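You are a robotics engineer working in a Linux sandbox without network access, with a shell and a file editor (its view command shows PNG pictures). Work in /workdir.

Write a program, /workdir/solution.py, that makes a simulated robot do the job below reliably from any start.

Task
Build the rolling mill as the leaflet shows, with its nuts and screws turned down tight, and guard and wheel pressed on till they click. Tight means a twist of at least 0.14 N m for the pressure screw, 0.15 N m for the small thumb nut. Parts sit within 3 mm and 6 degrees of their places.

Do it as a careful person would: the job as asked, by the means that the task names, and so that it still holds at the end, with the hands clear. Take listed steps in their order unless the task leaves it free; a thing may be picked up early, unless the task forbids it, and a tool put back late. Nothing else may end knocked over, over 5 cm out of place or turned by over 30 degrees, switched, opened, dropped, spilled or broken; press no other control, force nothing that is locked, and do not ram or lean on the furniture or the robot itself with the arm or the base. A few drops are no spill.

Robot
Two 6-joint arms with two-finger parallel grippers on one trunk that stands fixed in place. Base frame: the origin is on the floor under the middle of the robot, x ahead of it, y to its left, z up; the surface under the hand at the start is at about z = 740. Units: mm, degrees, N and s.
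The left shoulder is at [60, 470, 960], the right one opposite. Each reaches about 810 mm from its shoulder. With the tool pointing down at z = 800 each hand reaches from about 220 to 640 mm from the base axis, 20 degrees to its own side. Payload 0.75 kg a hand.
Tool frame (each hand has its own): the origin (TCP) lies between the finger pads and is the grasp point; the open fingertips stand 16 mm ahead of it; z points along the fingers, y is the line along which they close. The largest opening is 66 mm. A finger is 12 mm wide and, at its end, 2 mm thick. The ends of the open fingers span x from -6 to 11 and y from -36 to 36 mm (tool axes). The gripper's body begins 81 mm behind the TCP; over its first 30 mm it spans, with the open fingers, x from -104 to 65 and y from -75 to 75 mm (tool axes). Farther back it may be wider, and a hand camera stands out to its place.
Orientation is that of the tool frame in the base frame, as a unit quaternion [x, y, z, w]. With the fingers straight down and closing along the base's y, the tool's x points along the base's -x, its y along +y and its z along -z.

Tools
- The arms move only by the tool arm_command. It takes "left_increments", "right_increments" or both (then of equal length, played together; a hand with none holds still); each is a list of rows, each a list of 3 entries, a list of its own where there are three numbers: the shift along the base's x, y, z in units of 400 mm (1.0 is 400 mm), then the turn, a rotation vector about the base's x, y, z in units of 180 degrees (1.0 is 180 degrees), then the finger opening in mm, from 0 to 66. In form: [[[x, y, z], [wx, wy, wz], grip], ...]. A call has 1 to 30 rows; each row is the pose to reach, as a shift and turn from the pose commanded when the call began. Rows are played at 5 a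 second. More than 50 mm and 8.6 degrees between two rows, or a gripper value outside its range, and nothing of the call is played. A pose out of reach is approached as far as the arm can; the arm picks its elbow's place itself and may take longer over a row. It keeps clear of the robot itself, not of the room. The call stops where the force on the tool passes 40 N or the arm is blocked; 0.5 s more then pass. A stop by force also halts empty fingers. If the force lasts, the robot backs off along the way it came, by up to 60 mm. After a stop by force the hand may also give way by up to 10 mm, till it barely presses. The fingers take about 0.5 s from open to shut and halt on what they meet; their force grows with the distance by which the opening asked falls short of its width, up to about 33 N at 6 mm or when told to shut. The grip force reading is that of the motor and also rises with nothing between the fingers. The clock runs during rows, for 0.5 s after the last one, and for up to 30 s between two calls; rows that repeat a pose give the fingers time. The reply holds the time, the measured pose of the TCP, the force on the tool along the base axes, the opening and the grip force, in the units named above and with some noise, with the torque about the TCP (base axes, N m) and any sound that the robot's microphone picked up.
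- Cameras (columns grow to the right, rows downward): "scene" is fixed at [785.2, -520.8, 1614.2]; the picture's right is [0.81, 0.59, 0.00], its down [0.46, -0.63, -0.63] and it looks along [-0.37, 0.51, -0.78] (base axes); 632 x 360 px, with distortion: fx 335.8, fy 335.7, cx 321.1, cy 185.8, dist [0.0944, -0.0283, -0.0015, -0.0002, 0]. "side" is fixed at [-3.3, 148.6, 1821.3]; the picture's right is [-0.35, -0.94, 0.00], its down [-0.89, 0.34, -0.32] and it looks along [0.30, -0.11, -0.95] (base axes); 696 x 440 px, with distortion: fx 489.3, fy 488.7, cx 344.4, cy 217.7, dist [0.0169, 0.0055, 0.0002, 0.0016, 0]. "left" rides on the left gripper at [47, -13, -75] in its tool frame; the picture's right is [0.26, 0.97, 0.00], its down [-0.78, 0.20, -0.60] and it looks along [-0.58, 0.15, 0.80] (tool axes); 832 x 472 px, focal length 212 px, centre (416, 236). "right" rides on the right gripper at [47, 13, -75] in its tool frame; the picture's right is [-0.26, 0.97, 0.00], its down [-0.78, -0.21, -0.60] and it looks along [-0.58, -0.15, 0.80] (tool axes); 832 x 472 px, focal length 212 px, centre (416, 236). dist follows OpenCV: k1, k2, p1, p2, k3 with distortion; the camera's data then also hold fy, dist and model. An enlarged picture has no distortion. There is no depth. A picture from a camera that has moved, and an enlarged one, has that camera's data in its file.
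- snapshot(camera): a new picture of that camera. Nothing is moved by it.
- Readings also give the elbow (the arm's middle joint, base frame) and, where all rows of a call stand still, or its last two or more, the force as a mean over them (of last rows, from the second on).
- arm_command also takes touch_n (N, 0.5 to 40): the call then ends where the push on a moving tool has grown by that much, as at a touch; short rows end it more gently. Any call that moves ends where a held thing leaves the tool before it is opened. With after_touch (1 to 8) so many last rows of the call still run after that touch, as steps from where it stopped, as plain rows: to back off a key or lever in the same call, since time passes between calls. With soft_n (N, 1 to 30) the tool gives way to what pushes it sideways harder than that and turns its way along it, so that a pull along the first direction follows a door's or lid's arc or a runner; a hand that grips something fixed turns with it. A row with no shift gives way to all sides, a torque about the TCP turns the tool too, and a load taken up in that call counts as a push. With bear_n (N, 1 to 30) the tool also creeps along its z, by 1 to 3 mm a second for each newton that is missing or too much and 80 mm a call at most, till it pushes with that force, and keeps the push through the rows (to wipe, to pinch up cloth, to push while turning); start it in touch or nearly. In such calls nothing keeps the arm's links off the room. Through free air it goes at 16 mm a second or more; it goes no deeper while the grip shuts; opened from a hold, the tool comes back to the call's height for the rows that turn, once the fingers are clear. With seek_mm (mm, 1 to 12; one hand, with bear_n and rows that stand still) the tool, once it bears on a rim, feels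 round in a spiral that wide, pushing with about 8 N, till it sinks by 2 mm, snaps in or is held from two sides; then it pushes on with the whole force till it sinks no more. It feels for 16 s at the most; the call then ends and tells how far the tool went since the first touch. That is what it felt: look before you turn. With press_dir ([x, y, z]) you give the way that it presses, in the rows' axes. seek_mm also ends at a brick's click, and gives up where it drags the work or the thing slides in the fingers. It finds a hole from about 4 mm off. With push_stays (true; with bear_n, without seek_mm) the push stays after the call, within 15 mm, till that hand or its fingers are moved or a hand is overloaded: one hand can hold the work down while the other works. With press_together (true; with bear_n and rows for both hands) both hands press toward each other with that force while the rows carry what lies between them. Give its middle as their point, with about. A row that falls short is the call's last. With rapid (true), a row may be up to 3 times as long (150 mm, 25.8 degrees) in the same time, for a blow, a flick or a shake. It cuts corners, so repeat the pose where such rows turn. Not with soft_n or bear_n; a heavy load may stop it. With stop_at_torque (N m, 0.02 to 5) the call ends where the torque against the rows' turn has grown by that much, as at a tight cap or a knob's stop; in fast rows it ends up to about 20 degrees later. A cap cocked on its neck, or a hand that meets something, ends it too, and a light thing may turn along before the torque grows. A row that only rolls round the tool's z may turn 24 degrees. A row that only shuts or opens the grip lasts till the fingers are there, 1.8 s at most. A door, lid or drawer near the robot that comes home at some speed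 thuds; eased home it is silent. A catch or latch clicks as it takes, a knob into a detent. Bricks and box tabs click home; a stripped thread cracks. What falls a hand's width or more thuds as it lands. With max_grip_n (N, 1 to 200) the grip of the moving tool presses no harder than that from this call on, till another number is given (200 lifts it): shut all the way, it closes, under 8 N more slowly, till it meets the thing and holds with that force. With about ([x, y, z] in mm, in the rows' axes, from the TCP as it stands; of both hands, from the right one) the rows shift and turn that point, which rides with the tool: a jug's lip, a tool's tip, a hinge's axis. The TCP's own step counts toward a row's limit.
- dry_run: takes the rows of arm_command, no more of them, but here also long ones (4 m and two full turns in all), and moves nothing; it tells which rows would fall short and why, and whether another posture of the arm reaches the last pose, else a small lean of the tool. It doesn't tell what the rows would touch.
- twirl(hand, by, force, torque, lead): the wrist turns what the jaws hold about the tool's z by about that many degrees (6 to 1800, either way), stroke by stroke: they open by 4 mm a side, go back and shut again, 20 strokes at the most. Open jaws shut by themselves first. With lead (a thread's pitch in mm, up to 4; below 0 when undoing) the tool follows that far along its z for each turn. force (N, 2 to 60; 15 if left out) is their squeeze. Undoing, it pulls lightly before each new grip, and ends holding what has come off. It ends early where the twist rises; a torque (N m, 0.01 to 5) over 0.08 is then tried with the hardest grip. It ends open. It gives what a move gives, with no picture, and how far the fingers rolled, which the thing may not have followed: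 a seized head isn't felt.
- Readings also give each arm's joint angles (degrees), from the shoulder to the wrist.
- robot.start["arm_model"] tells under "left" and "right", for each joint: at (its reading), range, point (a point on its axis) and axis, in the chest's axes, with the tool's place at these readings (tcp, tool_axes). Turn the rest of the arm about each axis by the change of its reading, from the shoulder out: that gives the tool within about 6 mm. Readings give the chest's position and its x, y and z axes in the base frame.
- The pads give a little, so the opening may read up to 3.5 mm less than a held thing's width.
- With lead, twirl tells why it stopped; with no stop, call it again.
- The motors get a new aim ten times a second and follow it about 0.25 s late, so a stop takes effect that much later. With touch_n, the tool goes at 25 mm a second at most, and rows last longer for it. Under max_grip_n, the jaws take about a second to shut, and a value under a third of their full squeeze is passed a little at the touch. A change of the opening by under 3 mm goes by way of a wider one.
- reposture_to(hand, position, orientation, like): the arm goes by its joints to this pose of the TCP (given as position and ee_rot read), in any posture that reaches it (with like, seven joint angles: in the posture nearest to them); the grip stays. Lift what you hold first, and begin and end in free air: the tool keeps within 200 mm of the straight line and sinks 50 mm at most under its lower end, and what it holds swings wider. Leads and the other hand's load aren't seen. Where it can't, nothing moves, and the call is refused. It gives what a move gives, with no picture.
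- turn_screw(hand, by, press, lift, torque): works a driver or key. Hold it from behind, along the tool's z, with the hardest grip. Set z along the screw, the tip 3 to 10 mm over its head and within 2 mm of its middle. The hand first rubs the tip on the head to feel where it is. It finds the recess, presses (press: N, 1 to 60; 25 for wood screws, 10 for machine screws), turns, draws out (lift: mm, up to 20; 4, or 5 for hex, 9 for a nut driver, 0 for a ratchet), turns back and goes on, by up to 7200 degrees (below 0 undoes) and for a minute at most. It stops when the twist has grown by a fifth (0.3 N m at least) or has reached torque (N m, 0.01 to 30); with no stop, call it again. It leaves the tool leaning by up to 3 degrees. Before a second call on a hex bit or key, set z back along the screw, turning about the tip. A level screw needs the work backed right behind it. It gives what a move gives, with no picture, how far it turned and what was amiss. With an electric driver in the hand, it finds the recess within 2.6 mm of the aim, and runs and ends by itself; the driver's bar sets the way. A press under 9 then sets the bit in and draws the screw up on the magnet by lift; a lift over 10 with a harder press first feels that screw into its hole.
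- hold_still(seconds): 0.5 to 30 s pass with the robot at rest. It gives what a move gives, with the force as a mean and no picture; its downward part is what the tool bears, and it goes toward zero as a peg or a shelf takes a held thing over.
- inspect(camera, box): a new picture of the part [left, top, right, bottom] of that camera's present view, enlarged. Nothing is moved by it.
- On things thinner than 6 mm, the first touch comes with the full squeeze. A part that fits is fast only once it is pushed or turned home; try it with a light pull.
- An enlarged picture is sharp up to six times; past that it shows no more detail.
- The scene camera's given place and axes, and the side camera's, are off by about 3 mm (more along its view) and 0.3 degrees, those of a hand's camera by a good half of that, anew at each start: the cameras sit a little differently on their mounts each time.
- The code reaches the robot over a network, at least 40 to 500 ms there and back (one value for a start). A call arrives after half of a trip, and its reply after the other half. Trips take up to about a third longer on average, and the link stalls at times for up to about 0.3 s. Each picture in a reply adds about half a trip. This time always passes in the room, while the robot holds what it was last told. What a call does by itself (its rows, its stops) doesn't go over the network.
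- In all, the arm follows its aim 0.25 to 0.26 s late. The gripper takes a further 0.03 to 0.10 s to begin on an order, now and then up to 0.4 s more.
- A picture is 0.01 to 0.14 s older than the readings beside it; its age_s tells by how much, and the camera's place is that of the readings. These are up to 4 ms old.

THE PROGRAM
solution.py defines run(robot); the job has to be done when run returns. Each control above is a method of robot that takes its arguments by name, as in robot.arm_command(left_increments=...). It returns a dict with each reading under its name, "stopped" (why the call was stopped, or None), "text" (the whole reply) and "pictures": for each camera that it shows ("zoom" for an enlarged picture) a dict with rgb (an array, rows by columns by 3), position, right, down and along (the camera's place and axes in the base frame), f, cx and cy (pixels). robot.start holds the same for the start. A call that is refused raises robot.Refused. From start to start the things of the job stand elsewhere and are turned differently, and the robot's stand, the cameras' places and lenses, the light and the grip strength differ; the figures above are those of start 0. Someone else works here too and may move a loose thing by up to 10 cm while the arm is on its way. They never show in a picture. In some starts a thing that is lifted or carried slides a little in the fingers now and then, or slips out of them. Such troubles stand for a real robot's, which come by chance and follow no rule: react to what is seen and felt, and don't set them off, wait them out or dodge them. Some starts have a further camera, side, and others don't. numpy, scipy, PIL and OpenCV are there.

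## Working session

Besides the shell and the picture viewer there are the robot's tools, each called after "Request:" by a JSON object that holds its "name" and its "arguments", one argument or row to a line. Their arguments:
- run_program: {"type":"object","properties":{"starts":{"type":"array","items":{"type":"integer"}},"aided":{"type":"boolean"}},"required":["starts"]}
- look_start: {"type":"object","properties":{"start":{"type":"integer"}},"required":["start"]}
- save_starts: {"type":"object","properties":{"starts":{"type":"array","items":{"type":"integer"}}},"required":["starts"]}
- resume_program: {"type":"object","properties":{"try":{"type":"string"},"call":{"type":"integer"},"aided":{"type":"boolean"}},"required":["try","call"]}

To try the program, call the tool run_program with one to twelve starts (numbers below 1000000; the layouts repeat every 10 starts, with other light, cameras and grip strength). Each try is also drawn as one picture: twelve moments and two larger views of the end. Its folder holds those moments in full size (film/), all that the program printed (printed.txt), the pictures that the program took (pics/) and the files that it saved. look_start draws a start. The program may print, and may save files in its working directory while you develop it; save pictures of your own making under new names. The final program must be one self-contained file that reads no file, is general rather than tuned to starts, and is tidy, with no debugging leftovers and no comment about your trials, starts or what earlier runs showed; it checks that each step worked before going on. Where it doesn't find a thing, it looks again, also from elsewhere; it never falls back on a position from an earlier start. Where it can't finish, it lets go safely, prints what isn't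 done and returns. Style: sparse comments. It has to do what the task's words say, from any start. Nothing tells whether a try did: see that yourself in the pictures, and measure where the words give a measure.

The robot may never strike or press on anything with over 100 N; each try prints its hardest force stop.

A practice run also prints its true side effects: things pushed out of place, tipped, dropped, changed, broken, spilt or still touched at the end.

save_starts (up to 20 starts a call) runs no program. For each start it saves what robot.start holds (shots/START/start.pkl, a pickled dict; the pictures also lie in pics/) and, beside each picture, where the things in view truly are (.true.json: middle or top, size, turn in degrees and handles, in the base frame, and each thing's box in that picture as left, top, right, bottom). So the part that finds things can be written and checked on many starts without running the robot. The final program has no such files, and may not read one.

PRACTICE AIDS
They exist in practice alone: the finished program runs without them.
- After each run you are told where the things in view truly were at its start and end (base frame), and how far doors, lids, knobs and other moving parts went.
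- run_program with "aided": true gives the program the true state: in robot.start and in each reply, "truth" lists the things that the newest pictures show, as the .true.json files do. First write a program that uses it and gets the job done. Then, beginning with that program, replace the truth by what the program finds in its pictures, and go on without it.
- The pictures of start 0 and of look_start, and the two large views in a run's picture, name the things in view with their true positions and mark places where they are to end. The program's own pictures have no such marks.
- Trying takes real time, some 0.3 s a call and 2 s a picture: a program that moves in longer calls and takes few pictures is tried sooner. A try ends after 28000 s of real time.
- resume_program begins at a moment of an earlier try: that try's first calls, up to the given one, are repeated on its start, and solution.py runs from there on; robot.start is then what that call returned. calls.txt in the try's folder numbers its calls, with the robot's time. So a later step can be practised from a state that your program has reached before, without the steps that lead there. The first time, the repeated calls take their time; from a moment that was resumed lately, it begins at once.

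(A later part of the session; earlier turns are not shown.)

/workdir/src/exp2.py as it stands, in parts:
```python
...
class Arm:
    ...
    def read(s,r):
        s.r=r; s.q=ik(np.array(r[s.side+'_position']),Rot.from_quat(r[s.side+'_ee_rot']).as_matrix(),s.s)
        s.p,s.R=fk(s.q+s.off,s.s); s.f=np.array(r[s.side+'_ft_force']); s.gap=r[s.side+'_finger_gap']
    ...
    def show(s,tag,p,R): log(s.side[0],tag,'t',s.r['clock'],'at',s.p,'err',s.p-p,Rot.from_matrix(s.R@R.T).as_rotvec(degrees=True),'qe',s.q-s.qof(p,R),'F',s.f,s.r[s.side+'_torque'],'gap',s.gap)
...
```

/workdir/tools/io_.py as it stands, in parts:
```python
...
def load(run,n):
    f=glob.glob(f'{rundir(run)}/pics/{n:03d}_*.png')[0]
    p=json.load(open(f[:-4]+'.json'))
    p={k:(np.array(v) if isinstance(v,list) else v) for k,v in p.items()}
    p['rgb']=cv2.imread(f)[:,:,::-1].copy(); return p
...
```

View /workdir/pics/m.png

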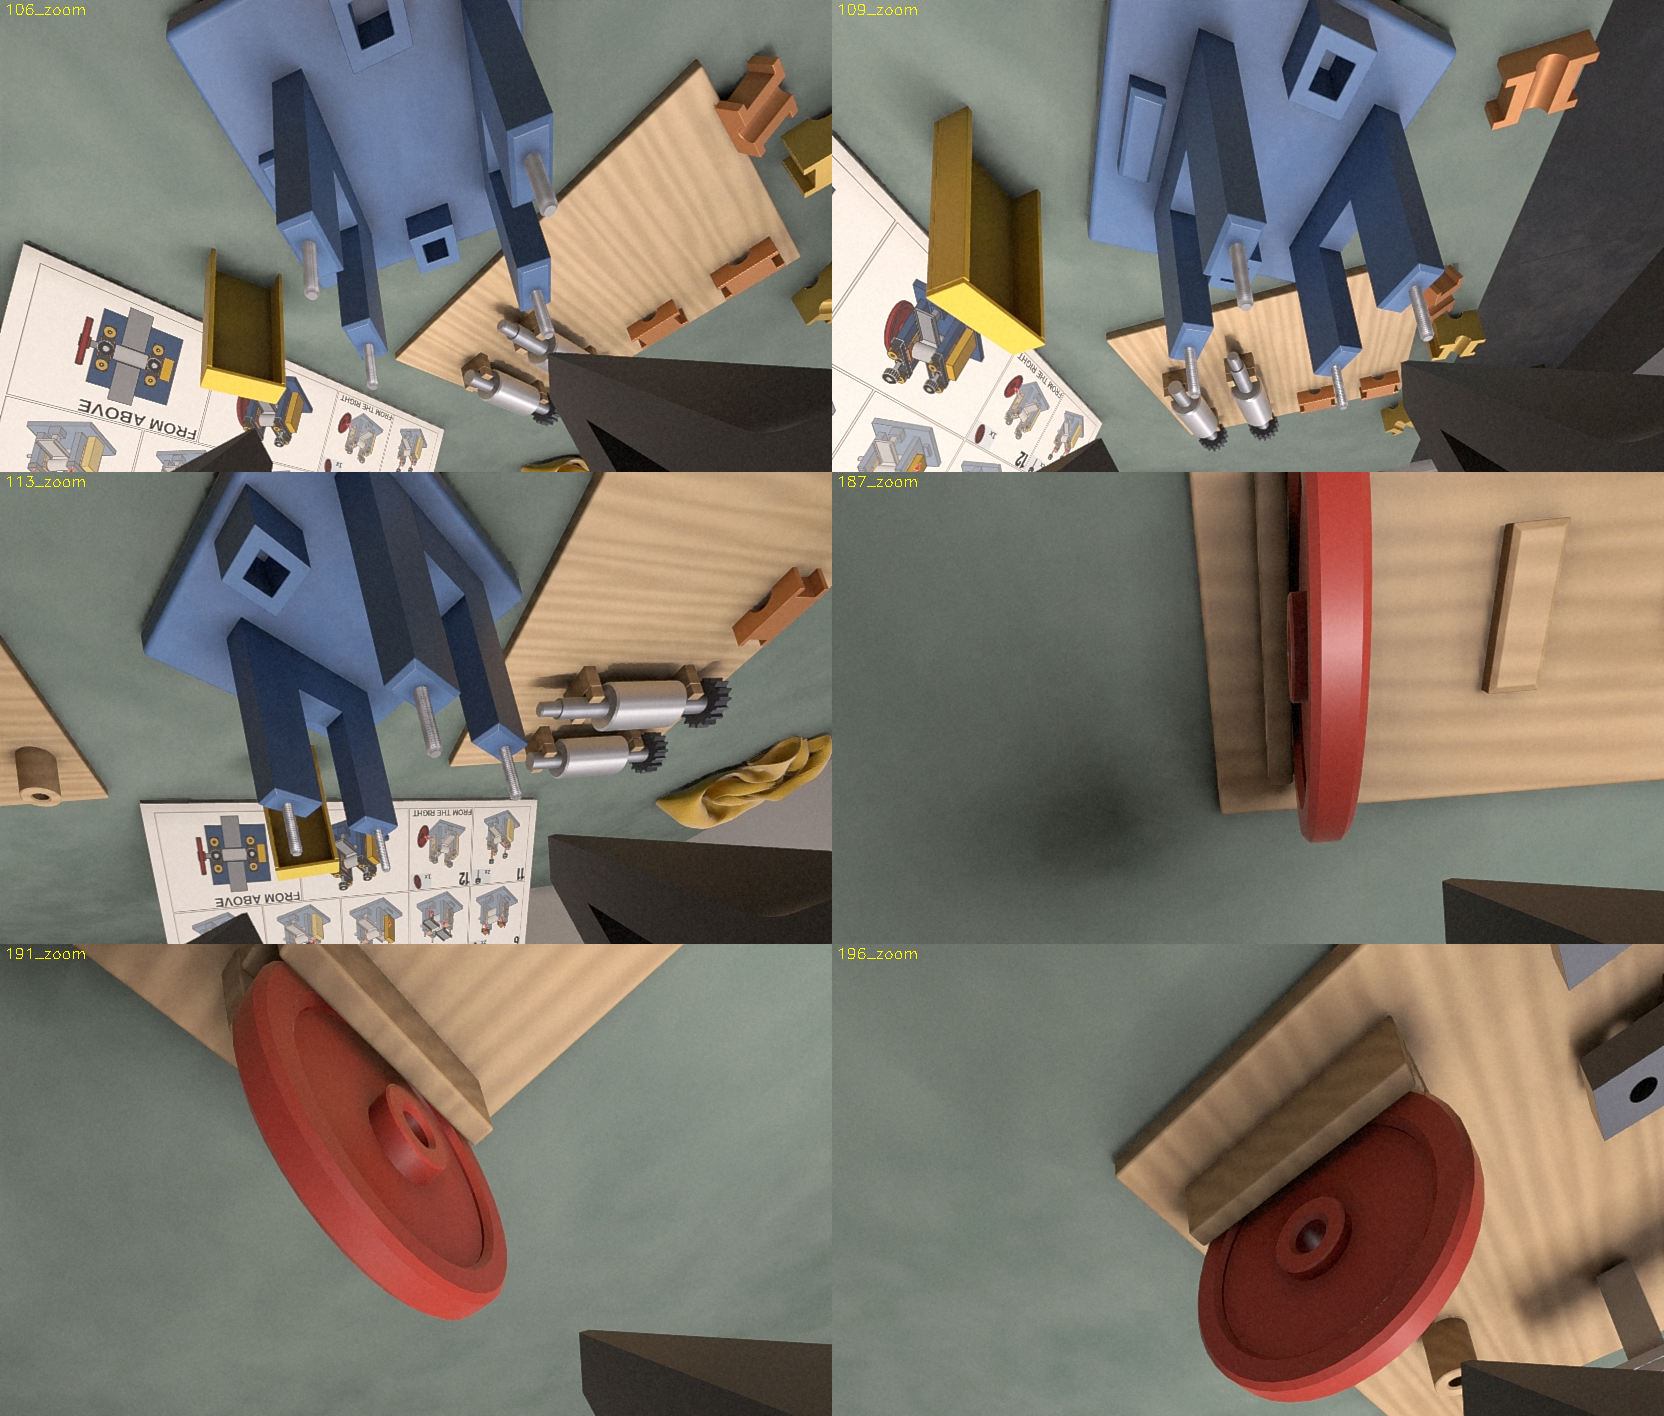

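```bash
cd /workdir && sed -n 1,16p tools/fit_frame.py; cat tools/cal_nl.py | head -30; python3 - <<'E'
import json,pickle
print(open('/workdir/runs/007_start5/pics/005_zoom.json').read()[:700])
for n in range(10):
    s=pickle.load(open(f'/workdir/shots/{n}/start.pkl','rb')); print(n,s['left_position'],s['right_position'],s['left_joint angles'][4:],s['right_joint angles'][4:])
print(s['pictures']['left'].keys(), s['pictures']['left']['position'], s['pictures']['left']['right'])
E
tail -42 runs/007_start5/log.txt | grep -v "^l " | cut -c1-900 | head -12
```

```text
from pfit import *; from mont import mont; import pickle
def frame(sx,sy,c0,c1,wy,oy,hz,ch,cx,cy,sill,bh,kx,k0,k1,kz,hx,h0,h1,bx,bw,sr,top,l0,l1,ly,lz,tr,tc,rb,lc,lt,z0):
    s=Sh(); by=bw/2; x0=bx-bw; s.box(x0+rb,bx-rb,-by+rb,by-rb,z0,bh,edges=False)
    s.box(x0,bx,-by+rb,by-rb,z0+rb,bh-rb,edges=False); s.box(x0+rb,bx-rb,-by,by,z0+rb,bh-rb,edges=False)
    for z in(z0+rb,bh-rb):
        for y in(-by+rb,by-rb): s.rod((0,y,z),0,x0+rb,bx-rb,rb,(0,0))
        for x in(x0+rb,bx-rb): s.rod((x,0,z),1,-by+rb,by-rb,rb,(0,0))
    for a in(1,-1):
        s.box(a*c0,a*c1,-wy,wy,bh,sill)
        for b in(1,-1):
            s.box(a*c0,a*c1,b*wy,b*oy,bh,hz); s.box(a*c0,a*c1,b*wy,b*oy,hz,ch,cx,cy)
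            c=(a*sx,b*sy,0); s.rod(c,2,ch,top-tc,sr,(0,0)); s.ring(np.array(c)+(0,0,top),2,tr,n=12)
        s.box(-kx,kx,a*k0,a*h0,bh,kz); s.box(-kx,kx,a*h1,a*k1,bh,kz); s.box(-kx,-hx,a*h0,a*h1,bh,kz); s.box(kx,hx,a*h0,a*h1,bh,kz)
    s.box(-l1,-l0,-ly,ly,bh,lz); s.box(-l1,-l0,-ly,ly,lz,lt,lc,lc)
    return s
if __name__=='__main__':
import pickle,sys,numpy as np
sys.path.insert(0,'/workdir/src'); from explore_base import *
from scipy.optimize import least_squares
np.set_printoptions(linewidth=200,suppress=True,precision=2)
for st in(5,15):
    O=pickle.load(open(f'cal{st}.pkl','rb')); mounts={}
    for side in('left','right'):
        ms=[];ts=[]
        for o in O:
            if o['side']==side:
                p=o['pic']; M=np.array([p['right'],p['down'],p['along']]); ms.append(M@o['R']); ts.append(o['R'].T@(p['position']-o['p']))
        mounts[side]=(Rot.from_matrix(ms).mean().as_matrix(),np.mean(ts,0)); print(side,mounts[side][0].round(4).tolist(),mounts[side][1],np.std(ts,0))
    for o in O:
        s=1 if o['side']=='right' else -1; p=o['pic']; Mm,tm=mounts[o['side']]; M=Rot.from_matrix([p['right'],p['down'],p['along']]).as_matrix()
        R=M.T@Mm; P=p['position']-R@tm
        f=least_squares(lambda q:np.r_[fk(np.insert(q,2,0),s)[0]-P,Rot.from_matrix(fk(np.insert(q,2,0),s)[1]@R.T).as_rotvec()*200],np.delete(o['q'],2)); o['qq']=f.x
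    print('q diff',np.mean([o['qq']-np.delete(o['q'],2) for o in O],0),np.std([o['qq']-np.delete(o['q'],2) for o in O],0))
    def res(x,sc):
        out=[]; Rf=Rz(98+x[3]); T=np.array([427,41,740])+Rz(98)@[12,0,0]+x[:3]
        for o in O:
            s=1 if o['side']=='right' else -1; y=x[5:17] if s<0 else x[17:29]; Mm,tm=mounts[o['side']]
            P,R=fk(np.insert(o['qq']+y[:6],2,0),s); C=P+R@(tm+y[6:9]); M=Mm@Rot.from_rotvec(y[9:],degrees=True).as_matrix()@R.T
            out+=[M@(T+Rf@[0,0,70*(1+sc*x[4]/100)]-C)-(o['pose'][1]+o['pose'][0]@[0,0,70])*(1+sc*x[4]/100),Rot.from_matrix(M@Rf@o['pose'][0].T).as_rotvec(degrees=True)*3]
        return np.r_[np.concatenate(out),x[14:17]*.5,x[26:29]*.5,x*.001]
    for sc in(0,1):
        r=least_squares(res,np.zeros(29),args=(sc,)); x=r.x; print(st,'frame',x[:4],'scale%',x[4],'\n L',x[5:17],'\n R',x[17:],'\n rms',r.fun[:6*len(O)].reshape(-1,6).std(0))
{"position": [266.5, -212.6, 978.5], "right": [-0.9552, 0.0444, 0.2927], "down": [0.2459, -0.4319, 0.8677], "along": [0.165, 0.9008, 0.4016], "f": 531.6, "cx": 416.0, "cy": 591.4, "age_s": 0.016}
0 [329.1, 131.8, 998.5] [314.7, -163.1, 1084.6] [-0.1, 84.0, 51.4] [-0.1, 97.6, 50.3]
1 [339.6, 98.7, 974.7] [314.6, -162.4, 1071.7] [0.1, 83.1, 52.9] [0.0, 95.0, 50.3]
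2 [330.3, 126.9, 995.6] [331.4, -124.1, 1002.6] [0.0, 83.8, 51.6] [0.1, 85.5, 51.8]
3 [278.8, 81.3, 1054.8] [364.6, -205.5, 1036.9] [0.1, 95.9, 60.4] [0.0, 88.7, 40.8]
4 [345.3, 77.5, 974.8] [347.0, -232.5, 1050.8] [0.0, 85.8, 53.9] [0.1, 89.6, 39.4]
5 [346.0, 234.3, 1039.3] [336.5, -107.7, 976.4] [0.1, 87.2, 39.3] [0.0, 82.2, 52.5]
6 [349.4, 57.9, 974.2] [421.3, -274.5, 1012.7] [0.0, 88.9, 54.8] [0.2, 84.8, 28.2]
7 [312.7, 166.1, 1074.2] [345.5, -78.6, 1024.3] [0.1, 95.4, 50.1] [0.0, 95.1, 53.8]
8 [339.9, 99.0, 1004.1] [330.1, -128.7, 1021.5] [0.1, 88.4, 52.9] [0.0, 88.5, 51.7]
9 [372.9, 189.3, 1002.5] [342.1, -91.3, 1042.5] [0.1, 83.6, 41.8] [0.0, 97.1, 53.2]
dict_keys(['position', 'right', 'down', 'along', 'f', 'cx', 'cy', 'age_s', 'rgb']) [ 325.9  176.5 1079.2] [-0.2538  0.9672  0.0097]
chest position: [-0.1, -0.1, 960.0]
chest axes: [[1.0, 0.0, 0.0], [0.0, 1.0, 0.0001], [0.0, -0.0001, 1.0]]
clock: 122.5
left_position: [382.4, 98.8, 833.1]
left_ee_rot: [-0.066, 0.997, 0.035, -0.003]
left_ft_force: [0.7, -0.6, -29.4]
left_mean force: [-0.38, -0.56, -29.2]
left_torque: [-0.64, -0.43, -0.04]
left_finger_gap: 16.0
left_gripper_force: 32.8
left_joint angles: [49.8, 38.0, 0.0, 77.1, -2.2, 68.3, 58.3]
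left_elbow: [209.2, 293.1, 1159.9]
```

```bash
cd /workdir && python3 - <<'E'
import pickle,numpy as np
from scipy.spatial.transform import Rotation as Rot
np.set_printoptions(precision=3,suppress=True,linewidth=150)
for side in('left','right'):
    o=[]
    for n in range(20):
        s=pickle.load(open(f'/workdir/shots/{n}/start.pkl','rb')); p=s['pictures'][side]; R=Rot.from_quat(s[side+'_ee_rot']).as_matrix()
        M=R.T@np.array([p['right'],p['down'],p['along']]).T
        o.append(np.r_[R.T@(np.array(p['position'])-s[side+'_position']),Rot.from_matrix(M).as_rotvec(degrees=True)])
    print(side,np.mean(o,0),np.std(o,0))
E
mkdir -p old && mv src/exp2.py src/explore_base.py old/
cat > src/00_head.py <<'E'
"""Builds the rolling mill with two arms and their hand cameras (mm, degrees, N)."""
import functools
import itertools
import re

import cv2
import numpy as np
from scipy.optimize import least_squares
from scipy.spatial import ConvexHull
from scipy.spatial.transform import Rotation

TABLE = 740.0
X, Y, Z = np.eye(3)
SIGNS = (1, -1)
norm = np.linalg.norm


class Trouble(Exception):
    """A step did not work out."""


# ---------------------------------------------------------------- poses

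def turn(axis, degrees):
    """Rotation about an axis as a 4x4 pose; a stack of them for an array of angles."""
    angles = np.radians(np.asarray(degrees, float))[..., None, None]
    k = np.zeros((4, 4))
    k[:3, :3] = np.cross(np.eye(3), unit(axis))
    return np.eye(4) + np.sin(angles) * k + (1 - np.cos(angles)) * (k @ k)


def shift(*offset):
    offset = np.asarray(offset[0] if len(offset) == 1 else offset, float)
    T = np.tile(np.eye(4), offset.shape[:-1] + (1, 1))
    T[..., :3, 3] = offset
    return T


def placed(T, position):
    T = np.array(T)
    T[..., :3, 3] = position
    return T


def inv(T):
    return np.linalg.inv(T)


def unit(v):
    v = np.asarray(v, float)
    return v / (norm(v, axis=-1, keepdims=True) + 1e-12)


def apply(T, points):
    moved = np.asarray(points, float) @ np.swapaxes(T[..., :3, :3], -1, -2)
    return moved + (T[..., None, :3, 3] if np.ndim(points) > 1 else T[..., :3, 3])


def angle(a, b):
    return np.degrees(np.arccos(np.clip((unit(a) * unit(b)).sum(-1), -1, 1)))


def swing(a, b):
    """The shortest rotation that takes direction a to b."""
    axis = np.cross(a, b)
    if norm(axis) < 1e-9:
        axis = np.cross(a, X if abs(unit(a)[0]) < 0.9 else Y)
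    return turn(axis, angle(a, b))


def heading(T):
    return np.degrees(np.arctan2(T[1, 0], T[0, 0]))


def nudged(T, step, pivot=(0, 0, 0)):
    """T turned by step[:3] about its own point pivot and shifted by step[3:], in outer axes."""
    centre = apply(T, pivot)
    return shift(centre + step[3:]) @ turn(step[:3], norm(step[:3])) @ shift(-centre) @ T


def step_between(A, B, pivot=(0, 0, 0)):
    rotation = Rotation.from_matrix(B[:3, :3] @ A[:3, :3].T).as_rotvec(degrees=True)
    return np.r_[rotation, apply(B, pivot) - apply(A, pivot)]


def blend(A, B, count):
    step = step_between(A, B)
    return np.array([nudged(A, step * k / count) for k in range(1, count + 1)])


DOWN = turn(Y, 180)

E
cat > src/10_shape.py <<'E'

# ---------------------------------------------------------------- shapes

def span(size):
    return sorted(size) if np.ndim(size) else (-size, size)


def circle(centre, axis, radius, count=24, arc=(0, 360)):
    angles = np.radians(np.linspace(*arc, count + 1))[:, None]
    u = np.roll(axis, 1)
    return np.asarray(centre) + radius * (np.cos(angles) * u + np.sin(angles) * np.cross(axis, u))


class Shape:
    """Convex solids, and the edges of them that a picture can show."""

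    def __init__(self):
        self.solids, self.creases, self.lines, self.rods = [], [], [], []

    def block(self, x, y, z, inset=0.0, edges=True):
        (x0, x1), (y0, y1), (z0, z1) = span(x), span(y), span(z)
        low, high = (np.array([(x0 + i, y0 + i, h), (x1 - i, y0 + i, h),
                               (x1 - i, y1 - i, h), (x0 + i, y1 - i, h)])
                     for i, h in ((0, z0), (inset, z1)))
        self.solids.append(np.r_[low, high])
        if edges:
            for k in range(4):
                self.creases += [(low[k - 1], low[k]), (high[k - 1], high[k]), (low[k], high[k])]

    def line(self, points):
        self.lines += zip(points[:-1], points[1:])

    def ring(self, centre, axis, radius, **options):
        self.line(circle(centre, axis, radius, **options))

    def rod(self, axis, ends, radius, at=(0, 0, 0), rims=(True, True)):
        a, b = (np.asarray(at) + axis * end for end in ends)
        self.solids.append(np.r_[circle(a, axis, radius, 16)[1:], circle(b, axis, radius, 16)[1:]])
        self.rods.append((a, b, radius))
        for centre in itertools.compress((a, b), rims):
            self.ring(centre, axis, radius)

    def finish(self, spacing=1.0):
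        self.spacing = spacing
        self.corners = np.concatenate(self.solids)
        self.centre = (self.corners.min(0) + self.corners.max(0)) / 2
        self.radius = norm(self.corners - self.centre, axis=1).max()
        faces = [np.unique(ConvexHull(s).equations.round(5), axis=0) for s in self.solids]
        self.faces = np.concatenate(faces).astype('f4')
        self.starts = np.cumsum([0] + [len(f) for f in faces[:-1]])
        points, along = self.sample(self.creases)
        across = unit(np.cross(along, (0.31, 0.53, 0.79)))
        round_it = np.arange(12)[:, None, None] * np.pi / 6
        probes = points + 0.2 * (np.cos(round_it) * across + np.sin(round_it) * np.cross(along, across))
        real = (self.distance(probes) < 0).sum(0) % 6 != 0
        more_points, more_along = self.sample(self.lines)
        self.points, self.along = np.r_[points[real], more_points], np.r_[along[real], more_along]
        return self

    def sample(self, segments):
        a, b = np.reshape(segments, (-1, 2, 3)).transpose(1, 0, 2)
        counts = np.maximum(1, np.round(norm(b - a, axis=1) / self.spacing)).astype(int)
        which = np.repeat(np.arange(len(a)), counts)
        share = (np.arange(len(which)) - (np.cumsum(counts) - counts)[which] + 0.5) / counts[which]
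        return a[which] + (b - a)[which] * share[:, None], unit(b - a)[which]

    def heights(self, points):
        return np.asarray(points, 'f4') @ self.faces[:, :3].T + self.faces[:, 3]

    def distance(self, points):
        return np.maximum.reduceat(self.heights(points), self.starts, -1).min(-1)

    def hides(self, points, eye):
        start, end = self.heights(eye) + 0.1, self.heights(points) + 0.1
        with np.errstate(all='ignore'):
            cross = start / (start - end)
        enter = np.where(start > 0, np.where(end > 0, 2, cross), 0)
        leave = np.where((start <= 0) & (end > 0), cross, 1)
        return (np.maximum.reduceat(enter, self.starts, 1)
                < np.minimum.reduceat(leave, self.starts, 1)).any(1)

    def outline(self, eye):
        """The edge points seen from eye, and the directions of their edges."""
        flanks = []
        for a, b, radius in self.rods:
            axis = unit(b - a)
            out = eye - a - axis * ((eye - a) @ axis)
            near = radius / max(norm(out), radius)
            middle = radius * near * unit(out)
            side = radius * np.sqrt(1 - near ** 2) * np.cross(axis, unit(out))
            flanks += [(a + middle + s * side, b + middle + s * side) for s in SIGNS]
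        points, along = self.sample(flanks)
        points, along = np.r_[self.points, points], np.r_[self.along, along]
        seen = ~self.hides(points, eye)
        return points[seen], along[seen]

E
cat > src/12_models.py <<'E'

def frame_shape():
    """x runs along the rollers toward the wheel; the origin is on the table between the cheeks."""
    s = Shape()
    s.block((-85.3, 61.3), 73.3, (0, 16), edges=False)
    for side, z in itertools.product(SIGNS, (4.7, 13.3)):
        s.rod(X, (-85.3, 61.3), 2.7, (0, side * 72.8, z), rims=())
        s.rod(Y, (-73.3, 73.3), 2.7, (side * 72.8 - 12, 0, z), rims=())
    for a in SIGNS:
        cheek = (a * 37.6, a * 53.4)
        s.block(cheek, 16, (16, 44))
        for b in SIGNS:
            s.block(cheek, (b * 16, b * 46), (16, 112.1))
            s.block(cheek, (b * 16, b * 46), (112.1, 114), inset=1.85)
            s.rod(Z, (114, 140), 3, (a * 45.5, b * 34, 0), rims=())
            s.block(13.8, (a * 58 + b * 7.5, a * 58 + b * 13.8), (16, 36))
            s.block((b * 7.5, b * 13.8), (a * 50.5, a * 65.5), (16, 36))
    s.block((-77.4, -63.5), 19.1, (16, 26))
    return s.finish(2.0)


FINGER = ((16.5, -2, 12, 0, 3), (0, -7, 13, 0, 8.5), (-38, -23, 22, 2, 27),
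          (-55, -29, 29, 4, 30), (-78, -21, 21, 4, 30))


@functools.lru_cache
def finger_shape(gap, margin=1.0):
    s = Shape()
    for side in SIGNS:
        s.solids.append(np.array([(x, side * (gap / 2 + y), z) for z, x0, x1, y0, y1 in FINGER
                                  for x in (x0 - margin, x1 + margin)
                                  for y in (y0 - margin, y1 + margin)]))
    return s.finish()

E
cat > src/20_vision.py <<'E'

# ---------------------------------------------------------------- pictures

class View:
    """One picture of a hand camera, or a scaled part of it."""

    def __init__(self, picture, arm):
        self.rgb, self.f = picture['rgb'], picture['f']
        self.centre = np.array([picture['cx'], picture['cy']]) - 0.5
        self.arm, self.fingers = arm, finger_shape(round(arm.gap))
        self.joints = arm.ik(camera_pose(picture) @ inv(arm.given_mount))
        self.tool, self.pose = arm.true_poses(self.joints)
        self.levels = {}

    def local(self, points):
        return (points - self.pose[:3, 3]) @ self.pose[:3, :3]

    def project(self, points):
        local = self.local(points)
        return self.centre + self.f * local[..., :2] / np.maximum(local[..., 2:], 5)

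    def scale(self, point):
        """Pixels per mm at that point."""
        return self.f / max(self.local(point)[2], 5)

    def ground(self, pixels, z):
        flat = (np.asarray(pixels, float) - self.centre) / self.f
        rays = flat @ self.pose[:3, :2].T + self.pose[:3, 2]
        return self.pose[:3, 3] + rays * (z - self.pose[2, 3]) / np.minimum(rays[..., 2:], -1e-3)

    def within(self, pixels, border=3):
        return ((pixels > border) & (pixels < np.array(self.rgb.shape[1::-1]) - border - 1)).all(-1)

    def sees(self, points, others=()):
        seen = self.within(self.project(points))
        eye = self.pose[:3, 3]
        rays = unit(points - eye)
        for shape, T in [(self.fingers, self.tool), *others]:
            middle = apply(T, shape.centre) - eye
            near = seen & (norm(np.cross(rays, middle), axis=-1) < shape.radius)
            if near.any():
                seen[near] = ~shape.hides(apply(inv(T), points[near]), apply(inv(T), eye))
        return seen

    def edges(self, shape, T, others=()):
        """Visible edge points, their pixels and normals, and the share of edges not hidden."""
        points, along = shape.outline(apply(inv(T), self.pose[:3, 3]))
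        points, along = apply(T, points), along @ T[:3, :3].T
        seen = self.sees(points, others)
        points, along = points[seen], along[seen]
        pixels = self.project(points)
        normals = unit(self.project(points + 0.1 * along) - pixels)[:, ::-1] * (1, -1)
        return points, pixels, normals, seen.mean() if len(seen) else 0.0

    def silhouette(self, shape, T, canvas=None, origin=0, zoom=1.0):
        canvas = np.zeros(self.rgb.shape[:2], 'u1') if canvas is None else canvas
        pixels = (self.project(apply(T, shape.corners)) - origin) * zoom
        pixels = np.round(np.clip(pixels, -1e4, 1e4) * 8).astype('i4')
        for solid in np.split(pixels, np.cumsum([len(s) for s in shape.solids[:-1]])):
            cv2.fillConvexPoly(canvas, cv2.convexHull(solid), 1, shift=3)
        return canvas

    def level(self, k):
        """The picture halved k times, and the contrast that its grain alone gives."""
        if k not in self.levels:
            if k:
                image = cv2.pyrDown(self.level(k - 1)[0])
            else:
                image = cv2.GaussianBlur(16 * np.sqrt(self.rgb.astype('f4') + 5), (0, 0), 0.8)
            grain = np.median(norm(image[::3, 2::3] - image[::3, :-2:3], axis=2))
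            self.levels[k] = image, 1.5 * grain + 3
        return self.levels[k]

    def steps(self, pixels, normals, reach):
        """Offsets and weights of the strongest contrasts within reach along each normal."""
        k = int(np.clip(np.ceil(np.log2(reach / 10)), 0, 4))
        image, grain = self.level(k)
        count = max(3, int(np.ceil(reach / 2 ** k)))
        line = pixels[:, None] / 2 ** k + np.arange(-count - 2, count + 3)[:, None] * normals[:, None]
        profile = 0
        for aside in (-1.5, 0, 1.5):
            grid = (line + aside * (normals[:, None, ::-1] * (1, -1))).astype('f4')
            profile = profile + cv2.remap(image, grid, None, cv2.INTER_LINEAR,
                                          borderMode=cv2.BORDER_REPLICATE) / 3
        contrast = norm(profile[:, 2:] - profile[:, :-2], axis=2)
        a, b, c = contrast[:, :-2], contrast[:, 1:-1], contrast[:, 2:]
        peaks = np.where((b > a) & (b >= c), b, 0)
        best = np.argsort(-peaks, 1)[:, :3]
        a, b, c, peaks = (np.take_along_axis(v, best, 1) for v in (a, b, c, peaks))
        offsets = best - count + np.clip(0.5 * (a - c) / (a - 2 * b + c - 1e-6), -0.5, 0.5)
        return offsets * 2 ** k, peaks ** 2 / (peaks ** 2 + grain ** 2)


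def camera_pose(picture):
    T = shift(picture['position'])
    axes = np.transpose([picture['right'], picture['down'], picture['along']])
    T[:3, :3] = Rotation.from_matrix(axes).as_matrix()
    return T


class Fit:
    """A pose drawn to the edges in some views; the prior is a weight matrix on the step from it."""

    def __init__(self, shape, start, views, reach=3.0, others=(), prior=None):
        self.pose, self.score, self.seen = start, 0.0, 0.0
        self.weight = np.zeros((6, 6))
        prior = np.zeros((6, 6)) if prior is None else prior
        damping = np.diag([(shape.radius / 57) ** 2] * 3 + [1] * 3) * 0.02
        for reach in [*np.geomspace(max(reach, 1.0), 1.0, 2 + int(np.log2(max(reach, 1)))), 0.8]:
            rows = [self.measure(shape, view, reach, others) for view in views]
            rows = [row for row in rows if row]
            if not rows:
                self.score = 0.0
                return
            slopes, offsets, strength, finest, seen = (np.concatenate(v) for v in zip(*rows))
            step, home = np.zeros(6), step_between(self.pose, start, shape.centre)
            for width in np.geomspace(reach / 2, reach / 5, 6):
                width = np.maximum(width, finest)[:, None]
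                errors = (offsets - (slopes @ step)[:, None]) / width
                weights = strength * np.exp(-errors ** 2 / 2)
                weights /= (weights.sum(1, keepdims=True) + 0.2) * 12 * width ** 2
                self.weight = slopes.T @ (slopes * weights.sum(1, keepdims=True))
                step = np.linalg.solve(self.weight + prior + damping,
                                       slopes.T @ (weights * offsets).sum(1) + prior @ home)
            self.pose = nudged(self.pose, step, shape.centre)
        self.score = (strength * np.exp(-errors ** 2 / 6)).max(1).mean()
        self.seen = seen.mean()

    def measure(self, shape, view, reach, others):
        points, pixels, normals, seen = view.edges(shape, self.pose, others)
        if len(points) < 15:
            return None
        middle = apply(self.pose, shape.centre)
        scale, local = view.scale(middle), view.local(points)
        offsets, strength = view.steps(pixels, normals, reach * scale)
        depth = local[:, 2:]
        push = np.c_[normals, -(normals * local[:, :2] / depth).sum(1)] @ view.pose[:3, :3].T
        slopes = np.c_[np.radians(np.cross(points - middle, push)), push]
        return slopes, offsets * depth / view.f, strength, np.full(len(points), 0.7 / scale), [seen]


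def search(shape, view, mask, blob, attitudes, others=(), keep=3, floor=TABLE):
    """Fits of a shape to a blob of a mask, best first, from the likeliest of some attitudes."""
    pixels = np.argwhere(blob)[:, ::-1]
    spot = pixels.mean(0)
    size = shape.radius * view.scale(view.ground(spot, floor + shape.centre[2]))
    zoom, half = 30 / size, 44
    roam = int(np.clip(np.abs(pixels - spot).max() * zoom - 12, 10, 40))
    origin = spot - (half + roam) / zoom
    warp, width = np.c_[np.eye(2), -origin] * zoom, 2 * (half + roam)

    def crop(image):
        soft = cv2.GaussianBlur(image.astype('f4'), (0, 0), 0.3 + 0.4 / zoom)
        return cv2.warpAffine(soft, warp, (width, width))

    hidden = view.silhouette(view.fingers, view.tool)
    for other in others:
        view.silhouette(*other, hidden)
    votes = crop(np.where(hidden, 0, 2 * mask - 1))
    rough = []
    for attitude in attitudes:
        about = attitude @ shift(-shape.centre)
        z = floor - apply(about, shape.corners)[:, 2].min()
        T = shift(view.ground(spot, z)) @ about
        stamp = view.silhouette(shape, T, np.zeros((2 * half, 2 * half), 'u1'), spot - half / zoom, zoom)
        _, cover, _, at = cv2.minMaxLoc(cv2.matchTemplate(votes, stamp.astype('f4'), cv2.TM_CCORR))
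        rough.append((cover, shift(view.ground(spot + (np.array(at) - roam) / zoom, z)) @ about))
    rough.sort(key=lambda entry: -entry[0])
    slants, nudges = slant_maps(crop(view.level(0)[0])), np.mgrid[-3:4, -3:4].reshape(2, -1).T
    ranked = []
    for cover, T in rough[:12 * keep]:
        _, pixels, normals, _ = view.edges(shape, T, others)
        if len(pixels) > 15:
            at = np.clip(np.round((pixels - origin) * zoom).astype(int) + nudges[:, None], 0, width - 1)
            slant = np.round(np.arctan2(normals[:, 1], normals[:, 0]) * 8 / np.pi).astype(int) % 8
            match = slants[slant, at[..., 1], at[..., 0]].mean(1)
            middle = apply(T, shape.centre)
            moved = view.ground(view.project(middle) + nudges[match.argmax()] / zoom, middle[2])
            ranked.append((match.max() * cover, shift(moved - middle) @ T))
    ranked.sort(key=lambda entry: -entry[0])
    return [Fit(shape, T, [view], shape.radius / 9, others) for _, T in ranked[:keep]]


def slant_maps(image):
    """For eight edge slants, how much each pixel lies on such an edge."""
    gx, gy = cv2.Sobel(image, -1, 1, 0) / 4, cv2.Sobel(image, -1, 0, 1) / 4
    maps = []
    for a in np.arange(8) * np.pi / 8:
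        across = norm(gx * np.cos(a) + gy * np.sin(a), axis=2)
        contrast = np.maximum(across - norm(gy * np.cos(a) - gx * np.sin(a), axis=2), 0)
        maps.append(cv2.GaussianBlur((contrast / (contrast + 12)).astype('f4'), (0, 0), 0.7))
    return np.array(maps)


def blobs(mask, least):
    count, labels, stats, _ = cv2.connectedComponentsWithStats(mask.astype('u1'))
    order = sorted(range(1, count), key=lambda k: -stats[k, cv2.CC_STAT_AREA])
    return [labels == k for k in order if stats[k, cv2.CC_STAT_AREA] >= least]

E
cat > src/30_arm.py <<'E'

# ---------------------------------------------------------------- arms

UPPER, FORE, HAND = np.hypot(60, 300), 300.0, 200.0
CRANK = np.degrees(np.arctan2(60, 300))
LOWEST = np.array([-100, -60, 22, -150, 14, -168])
HIGHEST = np.array([110, 66, 150, 150, 120, 168])
STICTION = np.array([0.2, 1.2, 0.5, 0.3, 0.3, 0.3])
SAG = np.array([0, 0.7, 0.5, 0, -0.1, 0])
OPEN = 66


class Arm:
    """Joint vectors are as read; poses are true ones, with the joints' offsets taken in."""

    def __init__(self, robot, name):
        self.robot, self.name = robot, name
        self.sign = 1 if name == 'right' else -1
        self.shoulder = np.array([60, -470 * self.sign, 960.0])
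        self.errors = np.zeros(12)
        self.read(robot.start)
        self.given_mount = inv(self.fk(self.q)) @ camera_pose(robot.start['pictures'][name])
        self.grip = OPEN
        self.resume()

    def fk(self, q):
        q = np.moveaxis(np.asarray(q), -1, 0)
        s = self.sign
        return (shift(self.shoulder) @ turn(Z, s * q[0]) @ turn(Y, q[1]) @ shift(60, 0, 300)
                @ turn(Y, q[2]) @ shift(0, 0, FORE) @ turn(Z, s * q[3]) @ turn(Y, q[4])
                @ turn(Z, s * q[5]) @ shift(0, 0, HAND))

    def wrist(self, T):
        return T[..., :3, 3] - HAND * T[..., :3, 2] - self.shoulder

    def ik(self, T):
        x, y, z = np.moveaxis(self.wrist(T), -1, 0)
        d = np.sqrt(x * x + y * y + z * z)
        bearing, lean = np.degrees([np.arctan2(y, x), np.arctan2(np.hypot(x, y), z)])
        upper, fore = (lean + s * np.degrees(np.arccos(np.clip((a * a + d * d - b * b) / (2 * a * d), -1, 1)))
                       for s, a, b in ((-1, UPPER, FORE), (1, FORE, UPPER)))
        M = turn(Y, -fore) @ turn(Z, -bearing) @ T
        roll, bend, spin = np.degrees([np.arctan2(M[..., 1, 2], M[..., 0, 2]),
                                       np.arccos(np.clip(M[..., 2, 2], -1, 1)),
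                                       np.arctan2(M[..., 2, 1], -M[..., 2, 0])])
        s = self.sign
        return np.stack([s * bearing, upper - CRANK, fore - upper + CRANK, s * roll, bend, s * spin], -1)

    def joints(self, T):
        return self.ik(T) - self.errors[:6]

    def strain(self, T):
        """What a pose costs: infinite out of reach, rising toward a stretched arm."""
        q = self.joints(T)
        stretch = np.maximum(norm(self.wrist(T), axis=-1) - 555, 0)
        cost = (stretch / 22) ** 2 + (np.maximum(35 - q[..., 4], 0) / 15) ** 2 + (q[..., 3] / 90) ** 2
        return np.where(((q > LOWEST) & (q < HIGHEST)).all(-1) & (stretch < 38), cost, np.inf)

    def true_poses(self, q, errors=None):
        """The tool's pose and the camera's."""
        errors = self.errors if errors is None else errors
        tool = self.fk(q + errors[:6])
        return tool, tool @ nudged(self.given_mount, errors[6:])

    @property
    def pose(self):
        return self.fk(self.q + self.errors[:6])

    @property
    def goal(self):
        return self.fk(self.want + self.errors[:6])

    def read(self, reply):
        T = shift(reply[self.name + '_position'])
        T[:3, :3] = Rotation.from_quat(reply[self.name + '_ee_rot']).as_matrix()
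        self.q, self.gap = self.ik(T), reply[self.name + '_finger_gap']
        self.force, self.reply = np.array(reply[self.name + '_ft_force']), reply

    def resume(self):
        """Takes the present pose for the commanded one."""
        self.aim, self.want = self.q.copy(), self.q.copy()
        self.bias, self.slack = -SAG, np.zeros(6)

    def play(self, path, rest=0, **options):
        """Follows joint vectors, leading each joint by its stiction the way that it moves."""
        aims = [self.aim]
        for q in path:
            self.slack = np.clip(self.slack + (q - self.want) / 0.12, -1, 1)
            self.want = np.array(q)
            aim = self.want + self.bias + self.slack * STICTION
            step = step_between(self.fk(aims[-1]), self.fk(aim))
            count = int(max(norm(step[:3]) / 8.2, norm(step[3:]) / 47)) + 1
            aims += list(np.linspace(aims[-1], aim, count + 1)[1:])
        aims = aims[1:] + aims[-1:] * rest
        for chunk in np.array_split(aims, -(-len(aims) // 21)):
            steps = [step_between(self.fk(self.aim), T) for T in self.fk(chunk)]
            rows = [[(s[3:] / 400).tolist(), (s[:3] / 180).tolist(), float(self.grip)] for s in steps]
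            self.read(self.robot.arm_command(**{self.name + '_increments': rows}, **options))
            self.aim = chunk[-1]
            trace(self, 'play', len(chunk))  # DEV
            if self.reply['stopped']:
                self.resume()
                return False
        return True

    def line(self, T, pace=20.0, rest=0, **options):
        step = step_between(self.goal, T)
        count = int(max(norm(step[:3]) / 6, norm(step[3:]) / pace)) + 1
        return self.play(self.joints(blend(self.goal, T, count)), rest, **options)

    def sweep(self, T):
        """Joint vectors from here to T, with a soft start and end."""
        path = np.linspace(self.want, self.joints(T), 41)
        poses = self.fk(path)
        steps = np.array([step_between(a, b) for a, b in zip(poses, poses[1:])])
        rows = np.r_[0, np.cumsum(np.maximum(norm(steps[:, :3], axis=1) / 7, norm(steps[:, 3:], axis=1) / 36))]
        speeds = np.minimum(0.35 + 0.35 * np.arange(int(rows[-1]) + 3), 1)
        at = np.cumsum(np.minimum(speeds, speeds[::-1]))
        return np.transpose([np.interp(at / at[-1] * rows[-1], rows, q) for q in path.T])

    def settle(self, T=None, tolerance=0.6, pivot=(0, 0, 0), tries=5):
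        """Corrects, in free air, what the soft joints fall short of T."""
        if T is not None:
            self.line(T, rest=2)
        for _ in range(tries):
            miss = step_between(self.pose, self.goal, pivot)
            if norm(miss[3:] * (1, 1, 0.4)) < tolerance and norm(miss[:3]) < 0.5 + tolerance / 2:
                return True
            target, self.want = self.want, self.q.copy()
            self.bias = self.aim - self.q - self.slack * STICTION
            short = np.abs(target - self.q) > 0.03
            self.play([np.where(short, target, self.q)], rest=2)
            self.bias, self.want = self.bias + self.want - target, target
        return False

    def jaws(self, opening):
        self.grip = float(np.clip(opening, 0, OPEN))
        self.play([self.want])

    def snapshot(self):
        return View(self.robot.snapshot(camera=self.name)['pictures'][self.name], self)

    def zoom(self, pixels):
        """An enlarged picture of what the given pixels of the whole view span."""
        low, high = np.clip(pixels.min(0), 0, (832, 472)), np.clip(pixels.max(0), 0, (832, 472))
        size = np.array([832, 472]) * np.clip(((high - low) / (832, 472)).max(), 1 / 6, 0.9)
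        corner = np.clip((low + high - size) / 2, 0, (832, 472) - size)
        box = [int(v) for v in (*corner, *(corner + size))]
        return View(self.robot.inspect(camera=self.name, box=box)['pictures']['zoom'], self)

    def pixels(self, points):
        local = apply(inv(self.true_poses(self.q)[1]), points)
        return np.array([416, 236]) + 212 * local[:, :2] / np.maximum(local[:, 2:], 5)

    def close_up(self, shape, T, margin=4.0):
        corners = apply(T, shape.corners)
        pixels = self.pixels(corners)
        slack = margin * 212 / norm(corners.mean(0) - self.true_poses(self.q)[1][:3, 3]) + 2
        return self.zoom(np.r_[pixels - slack, pixels + slack])

    def viewpoints(self, point, distance):
        """Tool poses that have the point in the open part of the camera's view."""
        attitudes = (turn(Z, np.arange(0, 360, 20))[:, None, None] @ turn(Y, [1, 12, 24, 36, 48])[:, None]
                     @ DOWN @ turn(Z, np.arange(0, 360, 30))).reshape(-1, 4, 4)
        return shift(point) @ attitudes @ shift(-self.given_mount[:3, 3] - distance * unit((-0.08, 0, 1)))

E
cat > src/dev.py <<'E'
import pickle, time
np.set_printoptions(linewidth=200, suppress=True, precision=2)
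_LOG, TRACE = [], []
def log(*a):
    if not _LOG: _LOG.append(open('log.txt', 'w'))
    print(*[f'{x:.2f}' if isinstance(x, (float, np.floating)) else re.sub(r'\s+', ' ', str(x)) for x in a], file=_LOG[0], flush=True)
def trace(arm, what, n):
    TRACE.append((arm.name, arm.reply['clock'], n, arm.q.copy(), arm.aim.copy(), arm.want.copy(), arm.slack.copy(), arm.force, arm.gap))
    if arm.reply['stopped']: log('STOP', arm.name, arm.reply['clock'], arm.reply['stopped'], arm.force)
def keep(name, thing):
    pickle.dump(thing, open(name + '.pkl', 'wb'))

E
cat > build.py <<'E'
"""build.py [main.py] -> solution.py with dev logging; build.py final -> tidy file"""
import sys,glob,re
final=sys.argv[1:]==['final']; fs=sorted(glob.glob('/workdir/src/[0-9]*.py'))
if not final: fs=fs[:1]+['/workdir/src/dev.py']+fs[1:]+sys.argv[1:]
t=''.join(open(f).read() for f in fs)
if final: t=''.join(l for l in t.splitlines(True) if not l.rstrip().endswith('# DEV'))
t=re.sub(r'\n{4,}','\n\n\n',t).rstrip()+'\n'
compile(t,'s','exec'); open('/workdir/solution.py','w').write(t); open('/workdir/tools/S.py','w').write(t); print(len(t.splitlines()),'lines')
E
python3 build.py
```

```text
left [ 46.986 -12.397 -76.441 -31.159 -23.962  72.446] [0.57  0.518 0.289 0.069 0.094 0.087]
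right [ 47.017  12.684 -75.598 -25.668 -33.388 100.797] [0.653 0.464 0.138 0.07  0.086 0.062]
598 lines
```

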